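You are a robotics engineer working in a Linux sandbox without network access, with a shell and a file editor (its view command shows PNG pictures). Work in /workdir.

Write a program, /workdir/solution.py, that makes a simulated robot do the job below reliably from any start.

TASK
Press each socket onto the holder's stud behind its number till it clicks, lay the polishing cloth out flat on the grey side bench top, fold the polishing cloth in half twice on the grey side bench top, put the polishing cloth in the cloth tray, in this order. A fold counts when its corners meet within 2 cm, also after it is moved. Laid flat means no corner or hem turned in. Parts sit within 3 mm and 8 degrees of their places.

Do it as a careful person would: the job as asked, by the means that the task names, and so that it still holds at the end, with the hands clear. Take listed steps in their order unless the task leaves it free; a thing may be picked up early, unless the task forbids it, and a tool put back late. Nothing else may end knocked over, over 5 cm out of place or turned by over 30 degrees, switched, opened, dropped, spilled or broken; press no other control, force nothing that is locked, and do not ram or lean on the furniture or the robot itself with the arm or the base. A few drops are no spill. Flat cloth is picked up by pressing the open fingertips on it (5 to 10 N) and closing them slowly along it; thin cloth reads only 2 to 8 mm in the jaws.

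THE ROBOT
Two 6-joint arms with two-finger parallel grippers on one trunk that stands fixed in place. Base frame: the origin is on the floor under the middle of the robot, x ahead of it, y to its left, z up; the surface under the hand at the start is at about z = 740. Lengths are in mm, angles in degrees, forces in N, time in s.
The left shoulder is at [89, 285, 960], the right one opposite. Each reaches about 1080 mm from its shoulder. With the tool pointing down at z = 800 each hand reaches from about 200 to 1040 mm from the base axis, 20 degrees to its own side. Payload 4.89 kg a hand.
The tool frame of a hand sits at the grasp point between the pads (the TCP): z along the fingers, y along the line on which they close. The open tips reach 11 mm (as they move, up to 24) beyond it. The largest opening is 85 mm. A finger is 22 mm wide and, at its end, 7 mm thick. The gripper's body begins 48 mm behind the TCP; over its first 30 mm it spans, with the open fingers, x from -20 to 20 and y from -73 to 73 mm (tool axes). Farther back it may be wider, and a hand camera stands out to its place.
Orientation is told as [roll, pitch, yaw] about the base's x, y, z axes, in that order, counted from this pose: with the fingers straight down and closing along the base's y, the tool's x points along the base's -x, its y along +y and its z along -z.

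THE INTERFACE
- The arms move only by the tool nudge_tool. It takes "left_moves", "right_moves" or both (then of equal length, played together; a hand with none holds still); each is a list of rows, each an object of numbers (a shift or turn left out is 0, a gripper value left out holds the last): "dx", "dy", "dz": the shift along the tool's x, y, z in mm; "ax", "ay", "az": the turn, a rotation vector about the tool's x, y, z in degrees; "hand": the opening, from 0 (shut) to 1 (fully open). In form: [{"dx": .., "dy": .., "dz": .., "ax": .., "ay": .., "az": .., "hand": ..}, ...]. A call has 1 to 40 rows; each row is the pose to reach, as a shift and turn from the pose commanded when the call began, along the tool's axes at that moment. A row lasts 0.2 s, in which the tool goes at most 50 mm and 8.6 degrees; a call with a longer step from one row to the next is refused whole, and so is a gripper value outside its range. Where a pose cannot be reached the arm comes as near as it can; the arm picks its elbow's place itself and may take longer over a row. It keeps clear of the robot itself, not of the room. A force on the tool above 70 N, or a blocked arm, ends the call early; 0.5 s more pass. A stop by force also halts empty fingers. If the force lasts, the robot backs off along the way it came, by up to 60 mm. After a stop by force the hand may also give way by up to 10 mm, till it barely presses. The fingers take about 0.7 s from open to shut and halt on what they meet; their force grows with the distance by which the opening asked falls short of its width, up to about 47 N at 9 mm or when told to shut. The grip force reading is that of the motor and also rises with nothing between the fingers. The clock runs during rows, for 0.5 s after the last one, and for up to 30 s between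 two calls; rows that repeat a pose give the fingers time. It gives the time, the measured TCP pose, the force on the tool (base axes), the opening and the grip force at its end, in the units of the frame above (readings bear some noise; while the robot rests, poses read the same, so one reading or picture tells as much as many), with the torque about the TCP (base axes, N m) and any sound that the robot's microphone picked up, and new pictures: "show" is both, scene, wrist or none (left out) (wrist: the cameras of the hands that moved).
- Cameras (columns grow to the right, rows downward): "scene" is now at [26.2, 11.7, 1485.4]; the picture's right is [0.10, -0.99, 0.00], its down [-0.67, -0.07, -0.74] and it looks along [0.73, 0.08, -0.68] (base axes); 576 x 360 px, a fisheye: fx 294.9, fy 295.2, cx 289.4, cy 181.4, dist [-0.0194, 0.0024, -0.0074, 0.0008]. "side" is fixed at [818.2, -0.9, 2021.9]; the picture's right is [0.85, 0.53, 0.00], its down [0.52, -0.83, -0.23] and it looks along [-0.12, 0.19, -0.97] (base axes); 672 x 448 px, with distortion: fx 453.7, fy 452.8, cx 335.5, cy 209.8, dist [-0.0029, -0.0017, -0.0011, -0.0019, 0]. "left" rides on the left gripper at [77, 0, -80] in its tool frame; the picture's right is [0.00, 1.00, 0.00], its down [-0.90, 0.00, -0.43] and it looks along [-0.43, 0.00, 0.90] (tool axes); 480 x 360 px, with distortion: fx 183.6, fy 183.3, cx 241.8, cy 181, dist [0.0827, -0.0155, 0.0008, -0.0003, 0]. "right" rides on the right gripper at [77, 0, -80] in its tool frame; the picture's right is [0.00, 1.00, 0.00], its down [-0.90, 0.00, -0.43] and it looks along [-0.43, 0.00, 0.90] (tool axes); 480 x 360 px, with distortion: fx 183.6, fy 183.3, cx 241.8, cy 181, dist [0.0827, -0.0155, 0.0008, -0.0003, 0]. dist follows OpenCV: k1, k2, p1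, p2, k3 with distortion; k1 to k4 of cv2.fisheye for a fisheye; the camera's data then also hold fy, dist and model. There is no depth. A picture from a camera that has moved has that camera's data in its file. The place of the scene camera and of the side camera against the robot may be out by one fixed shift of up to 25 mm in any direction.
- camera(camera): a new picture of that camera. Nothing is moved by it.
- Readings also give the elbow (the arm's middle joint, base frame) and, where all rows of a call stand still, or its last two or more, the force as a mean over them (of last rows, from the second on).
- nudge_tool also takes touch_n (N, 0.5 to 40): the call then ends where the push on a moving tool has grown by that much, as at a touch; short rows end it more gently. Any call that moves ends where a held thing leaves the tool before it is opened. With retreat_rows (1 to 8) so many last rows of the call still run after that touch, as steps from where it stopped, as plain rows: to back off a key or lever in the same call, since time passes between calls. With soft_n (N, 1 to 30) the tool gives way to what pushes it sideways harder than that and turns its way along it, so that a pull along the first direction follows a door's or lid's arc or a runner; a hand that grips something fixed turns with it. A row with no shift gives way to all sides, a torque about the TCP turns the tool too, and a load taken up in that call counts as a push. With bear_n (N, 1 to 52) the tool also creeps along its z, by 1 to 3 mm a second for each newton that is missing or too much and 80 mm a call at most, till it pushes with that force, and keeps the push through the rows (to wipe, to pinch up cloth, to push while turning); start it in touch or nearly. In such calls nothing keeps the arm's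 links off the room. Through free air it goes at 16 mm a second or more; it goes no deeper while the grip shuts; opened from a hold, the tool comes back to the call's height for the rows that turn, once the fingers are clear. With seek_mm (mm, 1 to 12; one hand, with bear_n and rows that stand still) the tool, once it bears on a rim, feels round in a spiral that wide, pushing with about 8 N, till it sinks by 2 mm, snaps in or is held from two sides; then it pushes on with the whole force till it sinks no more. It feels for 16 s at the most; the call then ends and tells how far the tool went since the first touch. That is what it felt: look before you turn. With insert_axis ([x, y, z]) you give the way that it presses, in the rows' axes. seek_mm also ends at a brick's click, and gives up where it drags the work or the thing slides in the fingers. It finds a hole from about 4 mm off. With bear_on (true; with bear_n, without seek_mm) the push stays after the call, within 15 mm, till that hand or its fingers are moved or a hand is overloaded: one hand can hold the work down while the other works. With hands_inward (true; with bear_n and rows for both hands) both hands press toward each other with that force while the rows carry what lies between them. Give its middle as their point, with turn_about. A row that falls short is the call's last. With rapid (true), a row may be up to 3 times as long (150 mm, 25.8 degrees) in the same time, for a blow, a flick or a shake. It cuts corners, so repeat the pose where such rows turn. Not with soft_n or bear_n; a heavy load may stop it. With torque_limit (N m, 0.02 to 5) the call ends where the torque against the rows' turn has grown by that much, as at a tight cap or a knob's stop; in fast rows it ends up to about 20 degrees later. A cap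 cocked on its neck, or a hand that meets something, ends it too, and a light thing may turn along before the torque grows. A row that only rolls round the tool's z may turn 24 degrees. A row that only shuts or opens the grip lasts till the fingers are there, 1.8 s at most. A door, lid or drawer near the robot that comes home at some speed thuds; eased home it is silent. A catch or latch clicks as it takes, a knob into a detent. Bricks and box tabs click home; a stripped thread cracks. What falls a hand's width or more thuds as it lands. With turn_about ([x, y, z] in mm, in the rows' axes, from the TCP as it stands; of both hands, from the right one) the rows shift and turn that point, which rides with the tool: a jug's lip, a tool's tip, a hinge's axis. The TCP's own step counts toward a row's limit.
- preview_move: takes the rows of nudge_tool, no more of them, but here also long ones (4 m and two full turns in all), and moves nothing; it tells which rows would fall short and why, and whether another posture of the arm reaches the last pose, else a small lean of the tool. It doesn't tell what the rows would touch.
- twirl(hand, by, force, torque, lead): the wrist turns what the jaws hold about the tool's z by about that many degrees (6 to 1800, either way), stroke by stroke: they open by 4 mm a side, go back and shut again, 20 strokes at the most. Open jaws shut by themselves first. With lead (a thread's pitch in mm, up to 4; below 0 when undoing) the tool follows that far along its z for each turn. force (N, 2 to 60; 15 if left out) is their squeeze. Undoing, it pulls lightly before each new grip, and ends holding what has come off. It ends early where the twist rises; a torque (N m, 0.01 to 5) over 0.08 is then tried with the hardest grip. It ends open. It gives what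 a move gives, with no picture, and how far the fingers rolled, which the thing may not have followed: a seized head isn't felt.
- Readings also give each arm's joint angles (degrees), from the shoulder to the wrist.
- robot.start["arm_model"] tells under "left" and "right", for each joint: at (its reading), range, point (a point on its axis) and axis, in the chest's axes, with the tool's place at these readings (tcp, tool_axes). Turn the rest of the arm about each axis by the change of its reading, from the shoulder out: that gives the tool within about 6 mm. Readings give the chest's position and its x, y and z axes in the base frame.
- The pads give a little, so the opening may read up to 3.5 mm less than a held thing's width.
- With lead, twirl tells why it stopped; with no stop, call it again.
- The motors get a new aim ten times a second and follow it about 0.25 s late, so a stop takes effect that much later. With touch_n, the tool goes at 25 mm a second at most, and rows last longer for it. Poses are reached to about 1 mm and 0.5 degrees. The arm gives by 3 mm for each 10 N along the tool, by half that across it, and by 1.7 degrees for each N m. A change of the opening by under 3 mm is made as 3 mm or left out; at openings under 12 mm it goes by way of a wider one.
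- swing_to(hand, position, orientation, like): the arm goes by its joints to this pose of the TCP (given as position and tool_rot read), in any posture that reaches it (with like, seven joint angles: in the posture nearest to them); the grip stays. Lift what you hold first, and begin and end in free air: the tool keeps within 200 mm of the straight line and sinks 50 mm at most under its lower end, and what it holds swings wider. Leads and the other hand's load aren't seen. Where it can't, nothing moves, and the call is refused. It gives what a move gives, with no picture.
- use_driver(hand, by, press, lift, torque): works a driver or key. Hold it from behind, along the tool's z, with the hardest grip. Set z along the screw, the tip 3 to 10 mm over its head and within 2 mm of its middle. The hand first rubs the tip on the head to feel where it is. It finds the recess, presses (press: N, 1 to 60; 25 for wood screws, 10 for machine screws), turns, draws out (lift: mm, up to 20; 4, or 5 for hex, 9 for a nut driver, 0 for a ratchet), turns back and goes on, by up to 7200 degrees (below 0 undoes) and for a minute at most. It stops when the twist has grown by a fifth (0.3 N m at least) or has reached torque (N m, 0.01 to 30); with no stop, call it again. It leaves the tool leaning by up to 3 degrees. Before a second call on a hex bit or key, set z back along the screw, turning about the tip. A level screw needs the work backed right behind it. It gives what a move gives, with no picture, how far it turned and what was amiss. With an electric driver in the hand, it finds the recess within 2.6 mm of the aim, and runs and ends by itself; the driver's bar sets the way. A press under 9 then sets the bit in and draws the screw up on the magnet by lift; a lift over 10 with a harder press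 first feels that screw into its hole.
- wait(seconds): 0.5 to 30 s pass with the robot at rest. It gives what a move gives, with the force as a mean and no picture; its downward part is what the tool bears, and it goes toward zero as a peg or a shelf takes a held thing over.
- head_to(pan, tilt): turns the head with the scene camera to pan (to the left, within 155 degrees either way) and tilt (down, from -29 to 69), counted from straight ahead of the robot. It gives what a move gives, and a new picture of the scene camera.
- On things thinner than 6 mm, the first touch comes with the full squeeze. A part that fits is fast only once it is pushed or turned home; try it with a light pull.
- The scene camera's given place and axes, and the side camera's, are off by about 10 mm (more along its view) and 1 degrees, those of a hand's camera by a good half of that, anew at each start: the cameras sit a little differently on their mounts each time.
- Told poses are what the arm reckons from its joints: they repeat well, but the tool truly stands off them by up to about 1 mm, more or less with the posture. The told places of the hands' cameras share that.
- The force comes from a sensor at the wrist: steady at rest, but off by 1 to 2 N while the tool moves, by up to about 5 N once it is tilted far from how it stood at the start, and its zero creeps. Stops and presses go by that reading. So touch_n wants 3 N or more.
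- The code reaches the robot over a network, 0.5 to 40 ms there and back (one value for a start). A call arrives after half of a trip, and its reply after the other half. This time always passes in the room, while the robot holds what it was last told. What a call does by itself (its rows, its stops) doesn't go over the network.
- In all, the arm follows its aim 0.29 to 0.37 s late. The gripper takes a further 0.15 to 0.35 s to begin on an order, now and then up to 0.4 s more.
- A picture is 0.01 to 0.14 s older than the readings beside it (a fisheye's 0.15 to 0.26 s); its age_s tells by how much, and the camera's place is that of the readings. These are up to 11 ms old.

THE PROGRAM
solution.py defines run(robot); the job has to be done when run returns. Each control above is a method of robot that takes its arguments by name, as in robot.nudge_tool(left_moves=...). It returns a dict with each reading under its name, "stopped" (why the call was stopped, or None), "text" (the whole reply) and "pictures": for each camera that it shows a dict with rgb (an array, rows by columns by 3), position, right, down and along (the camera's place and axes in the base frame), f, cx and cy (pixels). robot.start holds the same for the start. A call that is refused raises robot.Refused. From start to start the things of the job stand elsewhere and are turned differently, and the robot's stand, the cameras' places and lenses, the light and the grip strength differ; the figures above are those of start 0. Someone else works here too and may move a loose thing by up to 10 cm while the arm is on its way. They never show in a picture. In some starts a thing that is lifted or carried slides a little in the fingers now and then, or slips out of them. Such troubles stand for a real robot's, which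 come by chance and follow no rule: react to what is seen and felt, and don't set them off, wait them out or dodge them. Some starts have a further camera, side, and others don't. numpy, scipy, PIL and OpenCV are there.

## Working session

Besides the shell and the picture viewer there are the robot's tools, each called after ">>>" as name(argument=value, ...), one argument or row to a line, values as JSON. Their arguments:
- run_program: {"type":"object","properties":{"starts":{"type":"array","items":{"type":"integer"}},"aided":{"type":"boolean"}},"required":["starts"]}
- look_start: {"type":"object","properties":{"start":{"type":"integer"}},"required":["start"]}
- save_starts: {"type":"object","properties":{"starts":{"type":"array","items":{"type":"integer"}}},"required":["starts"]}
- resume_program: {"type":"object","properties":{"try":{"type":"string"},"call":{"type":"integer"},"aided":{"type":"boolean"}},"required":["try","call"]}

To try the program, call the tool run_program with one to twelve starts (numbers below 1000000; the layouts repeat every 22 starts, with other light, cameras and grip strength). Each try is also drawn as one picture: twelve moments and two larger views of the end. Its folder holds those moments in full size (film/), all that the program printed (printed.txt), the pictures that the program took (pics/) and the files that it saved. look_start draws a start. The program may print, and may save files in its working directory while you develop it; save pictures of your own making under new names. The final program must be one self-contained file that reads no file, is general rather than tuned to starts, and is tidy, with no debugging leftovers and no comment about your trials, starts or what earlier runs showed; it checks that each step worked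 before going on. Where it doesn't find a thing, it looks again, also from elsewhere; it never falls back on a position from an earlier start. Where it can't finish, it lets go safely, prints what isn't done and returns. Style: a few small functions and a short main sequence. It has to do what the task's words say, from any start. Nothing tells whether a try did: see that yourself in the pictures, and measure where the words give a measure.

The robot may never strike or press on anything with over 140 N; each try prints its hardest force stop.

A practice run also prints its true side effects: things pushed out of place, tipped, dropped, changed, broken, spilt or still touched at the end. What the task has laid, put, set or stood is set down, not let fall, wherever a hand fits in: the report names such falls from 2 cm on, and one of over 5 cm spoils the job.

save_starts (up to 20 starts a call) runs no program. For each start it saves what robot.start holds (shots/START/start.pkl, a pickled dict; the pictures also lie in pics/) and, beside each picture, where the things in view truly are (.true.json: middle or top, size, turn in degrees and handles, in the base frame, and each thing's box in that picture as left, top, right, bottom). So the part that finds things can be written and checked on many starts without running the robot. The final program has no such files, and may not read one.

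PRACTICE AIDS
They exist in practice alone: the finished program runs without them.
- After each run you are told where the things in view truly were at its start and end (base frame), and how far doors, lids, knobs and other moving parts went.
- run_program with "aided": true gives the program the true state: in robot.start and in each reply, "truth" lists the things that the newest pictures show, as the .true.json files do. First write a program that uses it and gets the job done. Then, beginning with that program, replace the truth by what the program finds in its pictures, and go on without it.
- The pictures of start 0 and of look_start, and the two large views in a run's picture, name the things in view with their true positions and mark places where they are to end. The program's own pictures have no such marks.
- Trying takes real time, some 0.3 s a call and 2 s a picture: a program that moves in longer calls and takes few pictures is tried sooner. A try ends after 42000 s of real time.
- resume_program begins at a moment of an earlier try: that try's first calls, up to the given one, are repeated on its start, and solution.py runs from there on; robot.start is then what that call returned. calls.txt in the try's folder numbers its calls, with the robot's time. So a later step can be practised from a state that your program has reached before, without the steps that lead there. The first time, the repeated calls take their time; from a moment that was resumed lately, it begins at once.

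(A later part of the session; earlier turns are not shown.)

>>> run_program(
  starts=[23,25,26,28,30,32,33,34,37,38],
  aided=true,
)

```text
start 23: the program ran to its end; ended at 2008 s after 1283 calls; force stops 0; side effects: none; picture: runs/050_start23/film.png
truly, at the start (base frame, mm): ten millimetre socket middle [670.0, 499.0, 763.0], turned -90.0 degrees; eleven millimetre socket middle [730.0, 475.0, 763.0], turned -53.0 degrees; twelve millimetre socket middle [670.0, 353.0, 763.0], turned -16.0 degrees; thirteen millimetre socket middle [748.0, 382.0, 755.0], turned 107.0 degrees; fourteen millimetre socket middle [730.0, 572.0, 763.0], turned 58.0 degrees; fifteen millimetre socket middle [670.0, 402.0, 763.0], turned 95.0 degrees; seventeen millimetre socket middle [730.0, 426.0, 763.0], turned 132.0 degrees; nineteen millimetre socket middle [670.0, 450.0, 763.0], turned 169.0 degrees; twenty-one millimetre socket middle [730.0, 523.0, 763.0], turned -154.0 degrees; twenty-two millimetre socket middle [670.0, 547.0, 763.0], turned -117.0 degrees; twenty-four millimetre socket middle [730.0, 329.0, 763.0], turned -80.0 degrees; polishing cloth middle [800.0, 58.0, 760.0], its own corners [[809.0, 188.0, 741.0], [790.0, 68.0, 741.0], [742.0, -65.0, 741.0], [789.0, -46.0, 752.0]], 20% lying open; grey side bench top top [913.0, 145.0, 740.0], turned -90.0 degrees; cloth tray inside top [772.0, -231.0, 744.0], turned -77.0 degrees; draining pan middle [700.0, 450.0, 746.0], turned -90.0 degrees; socket holder middle [870.0, 425.0, 751.0], turned -90.0 degrees
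truly, at the end (base frame, mm): ten millimetre socket middle [909.0, 529.0, 771.0], turned -91.0 degrees; eleven millimetre socket middle [909.0, 487.0, 771.0], turned -53.0 degrees; twelve millimetre socket middle [909.0, 445.0, 771.0], turned -15.0 degrees; thirteen millimetre socket middle [909.0, 402.0, 772.0], turned -74.0 degrees; fourteen millimetre socket middle [909.0, 361.0, 771.0], turned 59.0 degrees; fifteen millimetre socket middle [909.0, 319.0, 771.0], turned 96.0 degrees; seventeen millimetre socket middle [846.0, 526.0, 771.0], turned 132.0 degrees; nineteen millimetre socket middle [847.0, 475.0, 771.0], turned 170.0 degrees; twenty-one millimetre socket middle [847.0, 424.0, 771.0], turned -154.0 degrees; twenty-two millimetre socket middle [847.0, 373.0, 771.0], turned -117.0 degrees; twenty-four millimetre socket middle [847.0, 322.0, 771.0], turned -79.0 degrees; polishing cloth middle [769.0, -224.0, 748.0], its own corners [[830.0, -126.0, 745.0], [824.0, -133.0, 755.0], [828.0, -134.0, 751.0], [830.0, -129.0, 747.0]], 26% lying open; grey side bench top top [913.0, 145.0, 740.0], turned -90.0 degrees; cloth tray inside top [771.0, -228.0, 744.0], turned -77.0 degrees; draining pan middle [695.0, 449.0, 746.0], turned -91.0 degrees; cloth tray middle [771.0, -228.0, 757.0], turned -77.0 degrees

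start 25: the program ran to its end; ended at 872 s after 420 calls; force stops 0; side effects: none; picture: runs/050_start25/film.png
truly, at the start (base frame, mm): ten millimetre socket middle [620.0, 399.0, 763.0], turned -90.0 degrees; eleven millimetre socket middle [680.0, 375.0, 763.0], turned -53.0 degrees; twelve millimetre socket middle [620.0, 253.0, 763.0], turned -16.0 degrees; thirteen millimetre socket middle [680.0, 278.0, 763.0], turned 21.0 degrees; fourteen millimetre socket middle [680.0, 472.0, 763.0], turned 58.0 degrees; fifteen millimetre socket middle [620.0, 302.0, 763.0], turned 95.0 degrees; seventeen millimetre socket middle [680.0, 326.0, 763.0], turned 132.0 degrees; nineteen millimetre socket middle [620.0, 350.0, 763.0], turned 169.0 degrees; twenty-one millimetre socket middle [680.0, 423.0, 763.0], turned -154.0 degrees; twenty-two millimetre socket middle [620.0, 447.0, 763.0], turned -117.0 degrees; twenty-four millimetre socket middle [680.0, 229.0, 763.0], turned -80.0 degrees; polishing cloth middle [750.0, -42.0, 760.0], its own corners [[759.0, 88.0, 741.0], [740.0, -32.0, 741.0], [692.0, -165.0, 741.0], [739.0, -146.0, 752.0]], 20% lying open; grey side bench top top [863.0, 45.0, 740.0], turned -90.0 degrees; cloth tray inside top [737.0, -315.0, 744.0], turned -102.0 degrees; draining pan middle [650.0, 350.0, 746.0], turned -90.0 degrees; cloth tray middle [737.0, -315.0, 757.0], turned -102.0 degrees
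truly, at the end (base frame, mm): ten millimetre socket middle [862.0, 430.0, 771.0], turned -90.0 degrees; eleven millimetre socket middle [861.0, 388.0, 771.0], turned -54.0 degrees; twelve millimetre socket middle [861.0, 346.0, 771.0], turned -15.0 degrees; thirteen millimetre socket middle [861.0, 304.0, 771.0], turned 21.0 degrees; fourteen millimetre socket middle [861.0, 262.0, 771.0], turned 58.0 degrees; fifteen millimetre socket middle [860.0, 220.0, 771.0], turned 96.0 degrees; seventeen millimetre socket middle [800.0, 427.0, 771.0], turned 133.0 degrees; nineteen millimetre socket middle [799.0, 376.0, 771.0], turned 169.0 degrees; twenty-one millimetre socket middle [799.0, 325.0, 771.0], turned -156.0 degrees; twenty-two millimetre socket middle [799.0, 274.0, 771.0], turned -117.0 degrees; twenty-four millimetre socket middle [798.0, 223.0, 771.0], turned -79.0 degrees; polishing cloth middle [742.0, -317.0, 747.0], its own corners [[837.0, -262.0, 753.0], [830.0, -260.0, 754.0], [838.0, -256.0, 749.0], [839.0, -259.0, 749.0]], 26% lying open; grey side bench top top [863.0, 45.0, 740.0], turned -90.0 degrees; cloth tray inside top [737.0, -315.0, 744.0], turned -102.0 degrees; draining pan middle [650.0, 350.0, 746.0], turned -90.0 degrees; cloth tray middle [737.0, -315.0, 757.0], turned -102.0 degrees

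start 26: the program ran to its end; ended at 938 s after 441 calls; force stops 0; side effects: none; picture: runs/050_start26/film.png
truly, at the start (base frame, mm): ten millimetre socket middle [620.0, 449.0, 763.0], turned -90.0 degrees; eleven millimetre socket middle [680.0, 425.0, 763.0], turned -53.0 degrees; twelve millimetre socket middle [620.0, 303.0, 763.0], turned -16.0 degrees; thirteen millimetre socket middle [680.0, 328.0, 763.0], turned 21.0 degrees; fourteen millimetre socket middle [680.0, 522.0, 763.0], turned 58.0 degrees; fifteen millimetre socket middle [620.0, 352.0, 763.0], turned 95.0 degrees; seventeen millimetre socket middle [680.0, 376.0, 763.0], turned 132.0 degrees; nineteen millimetre socket middle [620.0, 400.0, 763.0], turned 169.0 degrees; twenty-one millimetre socket middle [680.0, 473.0, 763.0], turned -154.0 degrees; twenty-two millimetre socket middle [620.0, 497.0, 763.0], turned -117.0 degrees; twenty-four millimetre socket middle [680.0, 279.0, 763.0], turned -80.0 degrees; polishing cloth middle [750.0, 8.0, 760.0], its own corners [[759.0, 138.0, 741.0], [740.0, 18.0, 741.0], [692.0, -115.0, 741.0], [739.0, -96.0, 752.0]], 20% lying open; grey side bench top top [863.0, 95.0, 740.0], turned -90.0 degrees; cloth tray inside top [718.0, -279.0, 744.0], turned -80.0 degrees; draining pan middle [650.0, 400.0, 746.0], turned -90.0 degrees; socket holder middle [820.0, 375.0, 751.0], turned -90.0 degrees
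truly, at the end (base frame, mm): ten millimetre socket middle [855.0, 481.0, 771.0], turned -91.0 degrees; eleven millimetre socket middle [855.0, 439.0, 771.0], turned -53.0 degrees; twelve millimetre socket middle [855.0, 397.0, 772.0], turned -14.0 degrees; thirteen millimetre socket middle [855.0, 355.0, 771.0], turned 21.0 degrees; fourteen millimetre socket middle [855.0, 313.0, 771.0], turned 57.0 degrees; fifteen millimetre socket middle [856.0, 271.0, 771.0], turned 96.0 degrees; seventeen millimetre socket middle [793.0, 478.0, 771.0], turned 133.0 degrees; nineteen millimetre socket middle [793.0, 427.0, 771.0], turned 170.0 degrees; twenty-one millimetre socket middle [793.0, 376.0, 771.0], turned -153.0 degrees; twenty-two millimetre socket middle [793.0, 325.0, 771.0], turned -120.0 degrees; twenty-four millimetre socket middle [794.0, 274.0, 771.0], turned -79.0 degrees; polishing cloth middle [723.0, -255.0, 747.0], its own corners [[793.0, -168.0, 751.0], [789.0, -170.0, 753.0], [795.0, -167.0, 748.0], [794.0, -167.0, 750.0]], 26% lying open; grey side bench top top [863.0, 95.0, 740.0], turned -90.0 degrees; cloth tray inside top [719.0, -271.0, 744.0], turned -81.0 degrees; draining pan middle [650.0, 400.0, 746.0], turned -90.0 degrees; cloth tray middle [719.0, -271.0, 757.0], turned -81.0 degrees

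start 28: the program ran to its end; ended at 1196 s after 664 calls; force stops 0; side effects: none; picture: runs/050_start28/film.png
truly, at the start (base frame, mm): ten millimetre socket middle [570.0, 399.0, 763.0], turned -90.0 degrees; eleven millimetre socket middle [630.0, 375.0, 763.0], turned -53.0 degrees; twelve millimetre socket middle [570.0, 254.0, 763.0], turned -16.0 degrees; thirteen millimetre socket middle [630.0, 278.0, 763.0], turned 21.0 degrees; fourteen millimetre socket middle [630.0, 472.0, 763.0], turned 58.0 degrees; fifteen millimetre socket middle [570.0, 302.0, 763.0], turned 95.0 degrees; seventeen millimetre socket middle [630.0, 326.0, 763.0], turned 132.0 degrees; nineteen millimetre socket middle [570.0, 351.0, 763.0], turned 169.0 degrees; twenty-one millimetre socket middle [630.0, 423.0, 763.0], turned -154.0 degrees; twenty-two millimetre socket middle [570.0, 448.0, 763.0], turned -117.0 degrees; twenty-four millimetre socket middle [630.0, 229.0, 763.0], turned -80.0 degrees; polishing cloth middle [693.0, -36.0, 763.0], its own corners [[709.0, 88.0, 741.0], [689.0, -32.0, 741.0], [650.0, -165.0, 751.0], [619.0, -71.0, 773.0]], 18% lying open; grey side bench top top [813.0, 45.0, 740.0], turned -90.0 degrees; cloth tray inside top [679.0, -283.0, 744.0], turned -65.0 degrees; cloth tray middle [679.0, -283.0, 757.0], turned -65.0 degrees; draining pan middle [600.0, 350.0, 746.0], turned -90.0 degrees
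truly, at the end (base frame, mm): ten millimetre socket middle [810.0, 429.0, 775.0], turned -80.0 degrees; eleven millimetre socket middle [810.0, 391.0, 771.0], turned -53.0 degrees; twelve millimetre socket middle [810.0, 348.0, 772.0], turned -13.0 degrees; thirteen millimetre socket middle [811.0, 307.0, 771.0], turned 20.0 degrees; fourteen millimetre socket middle [811.0, 265.0, 771.0], turned 58.0 degrees; fifteen millimetre socket middle [811.0, 223.0, 771.0], turned 96.0 degrees; seventeen millimetre socket middle [748.0, 430.0, 771.0], turned -79.0 degrees; nineteen millimetre socket middle [748.0, 379.0, 771.0], turned 142.0 degrees; twenty-one millimetre socket middle [749.0, 327.0, 771.0], turned -149.0 degrees; twenty-two millimetre socket middle [749.0, 277.0, 771.0], turned -113.0 degrees; twenty-four millimetre socket middle [749.0, 226.0, 771.0], turned -77.0 degrees; polishing cloth middle [693.0, -36.0, 763.0], its own corners [[709.0, 88.0, 741.0], [689.0, -32.0, 741.0], [650.0, -165.0, 751.0], [619.0, -71.0, 773.0]], 18% lying open; grey side bench top top [813.0, 45.0, 740.0], turned -90.0 degrees; cloth tray inside top [679.0, -283.0, 744.0], turned -65.0 degrees; green work shorts middle [1001.0, -16.0, 770.0], its own corners (two of the hem, then the upper outer ends) [[952.0, -7.0, 741.0], [956.0, -118.0, 741.0], [1074.0, -139.0, 744.0], [1098.0, 2.0, 743.0]], the middle of its top edge [1024.0, -96.0, 741.0], 19% lying open; socket holder middle [771.0, 328.0, 751.0], turned -90.0 degrees
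Not done: the sockets and the cloth, as sockets [10] are not on their studs.

start 30: the program ran to its end; ended at 1545 s after 1194 calls; force stops 0; side effects: none; picture: runs/050_start30/film.png
truly, at the start (base frame, mm): ten millimetre socket middle [570.0, 399.0, 763.0], turned -90.0 degrees; eleven millimetre socket middle [630.0, 375.0, 763.0], turned -53.0 degrees; twelve millimetre socket middle [570.0, 254.0, 763.0], turned -16.0 degrees; thirteen millimetre socket middle [630.0, 278.0, 763.0], turned 21.0 degrees; fourteen millimetre socket middle [630.0, 472.0, 763.0], turned 58.0 degrees; fifteen millimetre socket middle [570.0, 302.0, 763.0], turned 95.0 degrees; seventeen millimetre socket middle [630.0, 326.0, 763.0], turned 132.0 degrees; nineteen millimetre socket middle [570.0, 351.0, 763.0], turned 169.0 degrees; twenty-one millimetre socket middle [630.0, 423.0, 763.0], turned -154.0 degrees; twenty-two millimetre socket middle [570.0, 448.0, 763.0], turned -117.0 degrees; twenty-four millimetre socket middle [630.0, 229.0, 763.0], turned -80.0 degrees; polishing cloth middle [700.0, -42.0, 760.0], its own corners [[709.0, 88.0, 741.0], [689.0, -32.0, 741.0], [641.0, -165.0, 741.0], [686.0, -144.0, 753.0]], 20% lying open; grey side bench top top [813.0, 45.0, 740.0], turned -90.0 degrees; cloth tray inside top [674.0, -311.0, 744.0], turned -59.0 degrees; draining pan middle [600.0, 350.0, 746.0], turned -90.0 degrees; socket holder middle [770.0, 325.0, 751.0], turned -90.0 degrees
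truly, at the end (base frame, mm): ten millimetre socket middle [811.0, 429.0, 771.0], turned -87.0 degrees; eleven millimetre socket middle [811.0, 387.0, 771.0], turned -8.0 degrees; twelve millimetre socket middle [570.0, 238.0, 763.0], turned -12.0 degrees; thirteen millimetre socket middle [810.0, 304.0, 771.0], turned 21.0 degrees; fourteen millimetre socket middle [810.0, 262.0, 771.0], turned 57.0 degrees; fifteen millimetre socket middle [809.0, 220.0, 771.0], turned 95.0 degrees; seventeen millimetre socket middle [749.0, 427.0, 771.0], turned 135.0 degrees; nineteen millimetre socket middle [748.0, 376.0, 771.0], turned 170.0 degrees; twenty-one millimetre socket middle [748.0, 325.0, 771.0], turned -99.0 degrees; twenty-two millimetre socket middle [748.0, 274.0, 771.0], turned -114.0 degrees; twenty-four millimetre socket middle [747.0, 223.0, 771.0], turned -77.0 degrees; polishing cloth middle [700.0, -42.0, 760.0], its own corners [[709.0, 88.0, 741.0], [689.0, -32.0, 741.0], [641.0, -165.0, 741.0], [686.0, -144.0, 753.0]], 20% lying open; grey side bench top top [813.0, 45.0, 740.0], turned -90.0 degrees; cloth tray inside top [674.0, -311.0, 744.0], turned -59.0 degrees; draining pan middle [617.0, 353.0, 746.0], turned -86.0 degrees; socket holder middle [770.0, 325.0, 751.0], turned -90.0 degrees
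Not done: the sockets and the cloth, as sockets [12] are not on their studs.

start 32: the program ran to its end; ended at 1679 s after 1158 calls; force stops 0; side effects: none; picture: runs/050_start32/film.png
truly, at the start (base frame, mm): ten millimetre socket middle [570.0, 449.0, 763.0], turned -90.0 degrees; eleven millimetre socket middle [630.0, 425.0, 763.0], turned -53.0 degrees; twelve millimetre socket middle [570.0, 304.0, 763.0], turned -16.0 degrees; thirteen millimetre socket middle [630.0, 328.0, 763.0], turned 21.0 degrees; fourteen millimetre socket middle [630.0, 522.0, 763.0], turned 58.0 degrees; fifteen millimetre socket middle [570.0, 352.0, 763.0], turned 95.0 degrees; seventeen millimetre socket middle [630.0, 376.0, 763.0], turned 132.0 degrees; nineteen millimetre socket middle [570.0, 401.0, 763.0], turned 169.0 degrees; twenty-one millimetre socket middle [630.0, 473.0, 763.0], turned -154.0 degrees; twenty-two millimetre socket middle [570.0, 498.0, 763.0], turned -117.0 degrees; twenty-four millimetre socket middle [630.0, 279.0, 763.0], turned -80.0 degrees; polishing cloth middle [703.0, 9.0, 763.0], its own corners [[708.0, 139.0, 741.0], [690.0, 18.0, 741.0], [652.0, -111.0, 745.0], [698.0, -96.0, 783.0]], 19% lying open; grey side bench top top [813.0, 95.0, 740.0], turned -90.0 degrees; cloth tray inside top [683.0, -226.0, 744.0], turned -68.0 degrees; draining pan middle [600.0, 400.0, 746.0], turned -90.0 degrees; cloth tray middle [683.0, -226.0, 757.0], turned -68.0 degrees
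truly, at the end (base frame, mm): ten millimetre socket middle [809.0, 479.0, 771.0], turned -89.0 degrees; eleven millimetre socket middle [809.0, 436.0, 771.0], turned -53.0 degrees; twelve millimetre socket middle [601.0, 408.0, 763.0], turned 146.0 degrees; thirteen millimetre socket middle [810.0, 353.0, 772.0], turned 20.0 degrees; fourteen millimetre socket middle [811.0, 310.0, 773.0], turned 58.0 degrees; fifteen millimetre socket middle [812.0, 268.0, 771.0], turned 95.0 degrees; seventeen millimetre socket middle [747.0, 475.0, 771.0], turned 132.0 degrees; nineteen millimetre socket middle [747.0, 424.0, 771.0], turned 169.0 degrees; twenty-one millimetre socket middle [748.0, 373.0, 771.0], turned -153.0 degrees; twenty-two millimetre socket middle [749.0, 322.0, 771.0], turned -116.0 degrees; twenty-four millimetre socket middle [749.0, 271.0, 771.0], turned -79.0 degrees; polishing cloth middle [703.0, 9.0, 763.0], its own corners [[708.0, 139.0, 741.0], [690.0, 18.0, 741.0], [652.0, -111.0, 745.0], [698.0, -96.0, 783.0]], 19% lying open; grey side bench top top [813.0, 95.0, 740.0], turned -90.0 degrees; cloth tray inside top [683.0, -226.0, 744.0], turned -68.0 degrees; draining pan middle [600.0, 400.0, 746.0], turned -90.0 degrees; socket holder middle [770.0, 373.0, 751.0], turned -89.0 degrees
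Not done: the sockets and the cloth, as sockets [12] are not on their studs.

start 33: the program ran to its end; ended at 842 s after 404 calls; force stops 0; side effects: none; picture: runs/050_start33/film.png
truly, at the start (base frame, mm): ten millimetre socket middle [620.0, 399.0, 763.0], turned -90.0 degrees; eleven millimetre socket middle [680.0, 375.0, 763.0], turned -53.0 degrees; twelve millimetre socket middle [620.0, 253.0, 763.0], turned -16.0 degrees; thirteen millimetre socket middle [680.0, 278.0, 763.0], turned 21.0 degrees; fourteen millimetre socket middle [680.0, 472.0, 763.0], turned 58.0 degrees; fifteen millimetre socket middle [620.0, 302.0, 763.0], turned 95.0 degrees; seventeen millimetre socket middle [680.0, 326.0, 763.0], turned 132.0 degrees; nineteen millimetre socket middle [620.0, 350.0, 763.0], turned 169.0 degrees; twenty-one millimetre socket middle [680.0, 423.0, 763.0], turned -154.0 degrees; twenty-two millimetre socket middle [620.0, 447.0, 763.0], turned -117.0 degrees; twenty-four millimetre socket middle [680.0, 229.0, 763.0], turned -80.0 degrees; polishing cloth middle [750.0, -42.0, 760.0], its own corners [[759.0, 88.0, 741.0], [740.0, -32.0, 741.0], [692.0, -165.0, 741.0], [741.0, -146.0, 751.0]], 20% lying open; grey side bench top top [863.0, 45.0, 740.0], turned -90.0 degrees; cloth tray inside top [685.0, -293.0, 744.0], turned -88.0 degrees; cloth tray middle [685.0, -293.0, 757.0], turned -88.0 degrees; draining pan middle [650.0, 350.0, 746.0], turned -90.0 degrees
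truly, at the end (base frame, mm): ten millimetre socket middle [856.0, 429.0, 771.0], turned -90.0 degrees; eleven millimetre socket middle [855.0, 387.0, 771.0], turned -55.0 degrees; twelve millimetre socket middle [854.0, 345.0, 771.0], turned -16.0 degrees; thirteen millimetre socket middle [852.0, 302.0, 771.0], turned 20.0 degrees; fourteen millimetre socket middle [851.0, 260.0, 771.0], turned 57.0 degrees; fifteen millimetre socket middle [850.0, 219.0, 771.0], turned 94.0 degrees; seventeen millimetre socket middle [794.0, 428.0, 771.0], turned 130.0 degrees; nineteen millimetre socket middle [793.0, 377.0, 771.0], turned 167.0 degrees; twenty-one millimetre socket middle [791.0, 326.0, 771.0], turned -156.0 degrees; twenty-two millimetre socket middle [790.0, 275.0, 771.0], turned -118.0 degrees; twenty-four millimetre socket middle [788.0, 224.0, 771.0], turned -79.0 degrees; polishing cloth middle [691.0, -287.0, 748.0], its own corners [[764.0, -210.0, 759.0], [766.0, -208.0, 751.0], [773.0, -210.0, 753.0], [767.0, -205.0, 745.0]], 27% lying open; grey side bench top top [863.0, 45.0, 740.0], turned -90.0 degrees; cloth tray inside top [685.0, -291.0, 744.0], turned -88.0 degrees; draining pan middle [650.0, 350.0, 746.0], turned -90.0 degrees; cloth tray middle [685.0, -291.0, 757.0], turned -88.0 degrees

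start 34: the program ran to its end; ended at 959 s after 459 calls; force stops 0; side effects: none; picture: runs/050_start34/film.png
truly, at the start (base frame, mm): ten millimetre socket middle [620.0, 399.0, 763.0], turned -90.0 degrees; eleven millimetre socket middle [680.0, 375.0, 763.0], turned -53.0 degrees; twelve millimetre socket middle [620.0, 253.0, 763.0], turned -16.0 degrees; thirteen millimetre socket middle [680.0, 278.0, 763.0], turned 21.0 degrees; fourteen millimetre socket middle [680.0, 472.0, 763.0], turned 58.0 degrees; fifteen millimetre socket middle [620.0, 302.0, 763.0], turned 95.0 degrees; seventeen millimetre socket middle [680.0, 326.0, 763.0], turned 132.0 degrees; nineteen millimetre socket middle [620.0, 350.0, 763.0], turned 169.0 degrees; twenty-one millimetre socket middle [680.0, 423.0, 763.0], turned -154.0 degrees; twenty-two millimetre socket middle [620.0, 447.0, 763.0], turned -117.0 degrees; twenty-four millimetre socket middle [680.0, 229.0, 763.0], turned -80.0 degrees; polishing cloth middle [759.0, -40.0, 765.0], its own corners [[755.0, 91.0, 741.0], [740.0, -32.0, 741.0], [697.0, -152.0, 745.0], [843.0, -76.0, 741.0]], 23% lying open; grey side bench top top [863.0, 45.0, 740.0], turned -90.0 degrees; cloth tray inside top [726.0, -227.0, 744.0], turned -92.0 degrees; draining pan middle [650.0, 350.0, 746.0], turned -90.0 degrees; cloth tray middle [726.0, -227.0, 757.0], turned -92.0 degrees
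truly, at the end (base frame, mm): ten millimetre socket middle [858.0, 428.0, 771.0], turned -92.0 degrees; eleven millimetre socket middle [858.0, 386.0, 771.0], turned -54.0 degrees; twelve millimetre socket middle [857.0, 344.0, 771.0], turned -16.0 degrees; thirteen millimetre socket middle [857.0, 303.0, 771.0], turned 16.0 degrees; fourteen millimetre socket middle [857.0, 261.0, 772.0], turned 57.0 degrees; fifteen millimetre socket middle [857.0, 218.0, 771.0], turned 95.0 degrees; seventeen millimetre socket middle [796.0, 426.0, 771.0], turned 132.0 degrees; nineteen millimetre socket middle [796.0, 375.0, 771.0], turned 169.0 degrees; twenty-one millimetre socket middle [795.0, 324.0, 771.0], turned -154.0 degrees; twenty-two millimetre socket middle [795.0, 273.0, 771.0], turned -117.0 degrees; twenty-four millimetre socket middle [795.0, 222.0, 771.0], turned -80.0 degrees; polishing cloth middle [733.0, -236.0, 748.0], its own corners [[814.0, -167.0, 759.0], [819.0, -160.0, 745.0], [825.0, -165.0, 746.0], [819.0, -171.0, 749.0]], 26% lying open; grey side bench top top [863.0, 45.0, 740.0], turned -90.0 degrees; cloth tray inside top [727.0, -234.0, 744.0], turned -93.0 degrees; draining pan middle [650.0, 350.0, 746.0], turned -90.0 degrees; cloth tray middle [727.0, -234.0, 757.0], turned -93.0 degrees

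start 37: the program ran to its end; ended at 756 s after 408 calls; force stops 0; side effects: none; picture: runs/050_start37/film.png
truly, at the start (base frame, mm): ten millimetre socket middle [520.0, 399.0, 763.0], turned -90.0 degrees; eleven millimetre socket middle [580.0, 375.0, 763.0], turned -53.0 degrees; twelve millimetre socket middle [520.0, 254.0, 763.0], turned -16.0 degrees; thirteen millimetre socket middle [580.0, 278.0, 763.0], turned 21.0 degrees; fourteen millimetre socket middle [580.0, 472.0, 763.0], turned 58.0 degrees; fifteen millimetre socket middle [520.0, 302.0, 763.0], turned 95.0 degrees; seventeen millimetre socket middle [580.0, 326.0, 763.0], turned 132.0 degrees; nineteen millimetre socket middle [520.0, 351.0, 763.0], turned 169.0 degrees; twenty-one millimetre socket middle [580.0, 423.0, 763.0], turned -154.0 degrees; twenty-two millimetre socket middle [520.0, 448.0, 763.0], turned -117.0 degrees; twenty-four millimetre socket middle [580.0, 229.0, 763.0], turned -80.0 degrees; polishing cloth middle [650.0, -42.0, 760.0], its own corners [[659.0, 88.0, 741.0], [640.0, -32.0, 741.0], [592.0, -165.0, 741.0], [639.0, -146.0, 752.0]], 20% lying open; grey side bench top top [763.0, 45.0, 740.0], turned -90.0 degrees; cloth tray inside top [574.0, -338.0, 744.0], turned -86.0 degrees; socket holder middle [720.0, 325.0, 751.0], turned -90.0 degrees; cloth tray middle [574.0, -338.0, 757.0], turned -86.0 degrees
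truly, at the end (base frame, mm): ten millimetre socket middle [757.0, 430.0, 775.0], turned -93.0 degrees; eleven millimetre socket middle [754.0, 385.0, 771.0], turned -57.0 degrees; twelve millimetre socket middle [752.0, 343.0, 771.0], turned -19.0 degrees; thirteen millimetre socket middle [749.0, 301.0, 771.0], turned 14.0 degrees; fourteen millimetre socket middle [747.0, 259.0, 771.0], turned 55.0 degrees; fifteen millimetre socket middle [745.0, 217.0, 771.0], turned 95.0 degrees; seventeen millimetre socket middle [694.0, 427.0, 771.0], turned 129.0 degrees; nineteen millimetre socket middle [691.0, 376.0, 771.0], turned 167.0 degrees; twenty-one millimetre socket middle [689.0, 325.0, 771.0], turned -157.0 degrees; twenty-two millimetre socket middle [686.0, 274.0, 771.0], turned -116.0 degrees; twenty-four millimetre socket middle [683.0, 222.0, 773.0], turned -82.0 degrees; polishing cloth middle [650.0, -42.0, 760.0], its own corners [[659.0, 88.0, 741.0], [640.0, -32.0, 741.0], [592.0, -165.0, 741.0], [639.0, -146.0, 752.0]], 20% lying open; grey side bench top top [763.0, 45.0, 740.0], turned -90.0 degrees; cloth tray inside top [574.0, -338.0, 744.0], turned -86.0 degrees; green work shorts middle [951.0, -16.0, 770.0], its own corners (two of the hem, then the upper outer ends) [[902.0, -7.0, 741.0], [906.0, -118.0, 741.0], [1024.0, -139.0, 744.0], [1048.0, 2.0, 743.0]], the middle of its top edge [974.0, -96.0, 741.0], 19% lying open; cloth tray middle [574.0, -338.0, 757.0], turned -86.0 degrees
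Not done: the sockets and the cloth, as sockets [10] are not on their studs.

start 38: the program ran to its end; ended at 1841 s after 787 calls; force stops 1, the hardest at 70 N; side effects: none; picture: runs/050_start38/film.png
truly, at the start (base frame, mm): ten millimetre socket middle [570.0, 499.0, 763.0], turned -90.0 degrees; eleven millimetre socket middle [630.0, 475.0, 763.0], turned -53.0 degrees; twelve millimetre socket middle [570.0, 354.0, 763.0], turned -16.0 degrees; thirteen millimetre socket middle [630.0, 378.0, 763.0], turned 21.0 degrees; fourteen millimetre socket middle [630.0, 572.0, 763.0], turned 58.0 degrees; fifteen millimetre socket middle [570.0, 402.0, 763.0], turned 95.0 degrees; seventeen millimetre socket middle [630.0, 426.0, 763.0], turned 132.0 degrees; nineteen millimetre socket middle [560.0, 446.0, 757.0], turned -75.0 degrees; twenty-one millimetre socket middle [630.0, 523.0, 763.0], turned -154.0 degrees; twenty-two millimetre socket middle [570.0, 548.0, 763.0], turned -117.0 degrees; twenty-four millimetre socket middle [630.0, 329.0, 763.0], turned -80.0 degrees; polishing cloth middle [698.0, 61.0, 762.0], its own corners [[709.0, 188.0, 741.0], [690.0, 68.0, 741.0], [638.0, -51.0, 749.0], [656.0, -25.0, 756.0]], 18% lying open; grey side bench top top [813.0, 145.0, 740.0], turned -90.0 degrees; cloth tray inside top [680.0, -194.0, 744.0], turned -110.0 degrees; cloth tray middle [680.0, -194.0, 757.0], turned -110.0 degrees; draining pan middle [600.0, 450.0, 746.0], turned -90.0 degrees
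truly, at the end (base frame, mm): ten millimetre socket middle [811.0, 531.0, 772.0], turned -91.0 degrees; eleven millimetre socket middle [809.0, 488.0, 771.0], turned -55.0 degrees; twelve millimetre socket middle [808.0, 446.0, 771.0], turned -17.0 degrees; thirteen millimetre socket middle [806.0, 404.0, 771.0], turned -27.0 degrees; fourteen millimetre socket middle [805.0, 362.0, 771.0], turned 57.0 degrees; fifteen millimetre socket middle [803.0, 320.0, 771.0], turned 96.0 degrees; seventeen millimetre socket middle [749.0, 529.0, 771.0], turned 160.0 degrees; nineteen millimetre socket middle [747.0, 478.0, 771.0], turned 13.0 degrees; twenty-one millimetre socket middle [745.0, 428.0, 771.0], turned -154.0 degrees; twenty-two millimetre socket middle [743.0, 377.0, 771.0], turned 113.0 degrees; twenty-four millimetre socket middle [741.0, 326.0, 771.0], turned -79.0 degrees; polishing cloth middle [680.0, -185.0, 747.0], its own corners [[778.0, -138.0, 753.0], [779.0, -134.0, 745.0], [785.0, -138.0, 745.0], [781.0, -138.0, 751.0]], 27% lying open; grey side bench top top [813.0, 145.0, 740.0], turned -90.0 degrees; cloth tray inside top [681.0, -192.0, 744.0], turned -110.0 degrees; draining pan middle [602.0, 444.0, 746.0], turned -90.0 degrees; cloth tray middle [681.0, -192.0, 757.0], turned -110.0 degrees
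```

```bash
cd /workdir; ls; ls runs | tail -30; wc -l src/*.py; cat dev.py; cat xc.py 2>/dev/null | head -50
```

```text
__pycache__
base.py
cl.py
crop.py
cs.py
dev.py
f_cloth_old.py
hp.py
lg.py
looks.py
mont.py
pics
pk.py
pr.py
pz.py
runs
shots
show2.sh
sl.py
sl2.py
solution.py
src
start0
summ.py
t1.py
t10.py
t11.py
t12.py
t13.py
t14.py
t15.py
t16.py
t2.py
t3.py
t4.py
t5.py
t6.py
t7.py
t8.py
t9.py
tf.py
tile.py
xc.py
047_start1
047_start11
047_start15
047_start16
047_start19
047_start21
047_start3
047_start6
047_start8
048_start14
049_start24
049_start26
049_start27
049_start29
049_start31
049_start32
049_start34
049_start35
049_start39
049_start40
050_start23
050_start25
050_start26
050_start28
050_start30
050_start32
050_start33
050_start34
050_start37
050_start38
  178 src/a_motion.py
   64 src/b_view.py
  144 src/c_holder.py
  142 src/d_sockets.py
  241 src/e_fit.py
  157 src/f_cloth.py
  201 src/g_handle.py
  123 src/h_spread.py
   68 src/i_main.py
 1318 total
import os,re,time,pickle,glob,json,sys,traceback
import numpy as np, cv2
def load(ns,parts='*'):
    for f in sorted(glob.glob('/workdir/src/*.py')):
        exec(compile(open(f).read(),f,'exec'),ns)
def start_no(): return int(re.search(r'start(\d+)',os.getcwd()).group(1))
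LOG=None
def log(*a):
    global LOG
    if LOG is None: LOG=open('log.txt','a',buffering=1)
    print(*[np.round(x,1).tolist() if isinstance(x,(np.ndarray,float)) else x for x in a],file=LOG)
KNOWN=re.compile(r"^(time|(left|right)_(position|tool_rot|contact_force|moment|finger_gap|grasp_force|joint angles|elbow)|chest|head pan|(left|right) joints allow|taken|(left|right)_mean force)")
class Spy:
    def __init__(s,robot): globals()['SPY']=s; s.r=robot; s.start=robot.start; s.Refused=robot.Refused; s.n=0; s.truth=robot.start.get('truth'); s.pics=[]
    def __getattr__(s,name):
        def call(**kw):
            t=time.time(); r=getattr(s.r,name)(**kw); s.n+=1
            if name=='preview_move': log(f'#{s.n} preview',r['text'][:150]); return r
            who=[f.name for f in traceback.extract_stack()[:-1] if '/src/' in f.filename and f.name not in('go','move')][-1:]
            line=f"#{s.n} {name[:6]} {''.join(who)} t={r.get('time')} ({time.time()-t:.0f}s)"
            for h in ('left','right'):
                if h+'_moves' in kw:
                    line+=f" {h[0].upper()}{np.round(r[h+'_position'],1).tolist()} r{np.round(r[h+'_tool_rot']).astype(int).tolist()} F{r[h+'_contact_force']} g{r[h+'_finger_gap']}/{r[h+'_grasp_force']:.0f}".replace(', ',',')
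            line+=''.join(f' {k}={v}' for k,v in kw.items() if not k.endswith('moves'))
            line+=' '+' | '.join(l[:230] for l in r['text'].split('\n') if l and not KNOWN.match(l))
            log(line)
            if r.get('pictures'):
                s.truth=r.get('truth',s.truth)
                if s.truth:
                    c=[t for t in s.truth if t['name']=='polishing cloth']
                    if c and getattr(s.r,'x',1) and s.__dict__.get('lastc')!=c[0]['own_corners']:
                        s.lastc=c[0]['own_corners']; log('    CLOTH',np.array(c[0]['own_corners']).astype(int).tolist(),str(c[0]['lies_open']),c[0]['top_z'])
                for c,p in r['pictures'].items():
                    pickle.dump(dict(p,truth=r.get('truth'),reading={k:v for k,v in r.items() if k not in('pictures','truth','text')}),open(f'p{s.n:03d}_{c}.pkl','wb'))
            return r
        return call
    def thing(s,name): return [t for t in s.truth if t['name']==name][0]
class AidedBench:
    def __init__(s,spy):
        b=np.array(spy.thing('grey side bench top')['top']); s.z=740.; s.front=b[0]-327.5; s.left=b[1]+150; s.right=b[1]-540
        s.spread=np.array([s.front+190,s.left-205])
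def aided_tray(ns,arms,spy,bench):
    t=spy.thing('cloth tray inside'); c=np.array(t['top'][:2]); n=ns['heading'](-90+ns['wrap'](t['yaw']+90,90))
    R=ns['tool'](ns['wrap'](ns['bearing'](n)+90,180)); p=c+n*115; at=ns['at']; q=p+[0,bench.right+125-c[1]]
    arms.go([{'right':(at(p,860),R,35)},{'right':(at(p,783),R,35)}])
    arms.move('right',gap=0,show='wrist')
    arms.move('right',at(q,784),step=20)
    arms.move('right',gap=35); arms.move('right',at(q,880))
def run_no(): return int(os.path.basename(os.getcwd())[:3])
def snap(spy,name='left'):
    return spy.camera(camera=name)
SPY=None
def cloth(o):
    pickle.dump(o.ring,open(f'o{SPY.n:03d}.ring','wb'))
    log('OUTLINE',SPY.n if SPY else '',f'area {o.area/335**2:.3f}',o.corners(),'sides',o.sides(),'flaws',np.array(o.flaws()))
    if SPY and SPY.truth:
        c=[t for t in SPY.truth if t['name']=='polishing cloth']
        if c:
            c=np.array(c[0]['own_corners']); log('CORNERS',[round(float(np.linalg.norm(c[i]-c[j]))) for i,j in ((0,1),(1,2),(2,3),(3,0),(0,2),(1,3))])

def chosen(pair,worth):
    c=np.array([t for t in SPY.truth if t['name']=='polishing cloth'][0]['own_corners'])[:,:2] if SPY.truth else np.zeros((4,2))
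    log('CHOSEN',*[f"{np.round(p).tolist()} sq{q:.2f} c{np.linalg.norm(c-p,axis=1).argmin()}@{np.linalg.norm(c-p,axis=1).min():.0f}" for p,_,q in pair],f'worth {worth:.2f}')
def variant():
    return (30,18,-3)
SCORES={}
# cloth experiments (dev)
import dev
from dev import log
dev.load(globals())
def begin(robot):
    spy=dev.Spy(robot); arms=Arms(spy)
    arms.move('right',[520,-420,1030],tool(),OPEN)
    holder=Holder(752); locate_holder(arms,holder); feel_plate(arms,holder); log('CAL',calibrate(arms,holder),str(np.round(arms.mount,3).tolist()),holder.z)
    bench=find_bench(arms,holder)
    return spy,arms,holder,bench

def cached(robot,run):
    import re,glob
    L=open(glob.glob('/workdir/runs/'+run)[0]+'/log.txt').read().split('\n')
    spy=dev.Spy(robot); arms=Arms(spy)
    g=lambda k:[l for l in L if l.startswith(k)][0]
    arms.mount=np.array(eval(re.search(r'\[.*\]',g('CAL')).group(0)))
    z,f,l=map(float,g('BENCH').split()[1:]); bench=Bench(z,f,l,float(g('STRIP').split()[1]))
    log(g('CAL')); log(g('BENCH')); log(g('STRIP'))
    return spy,arms,bench
```

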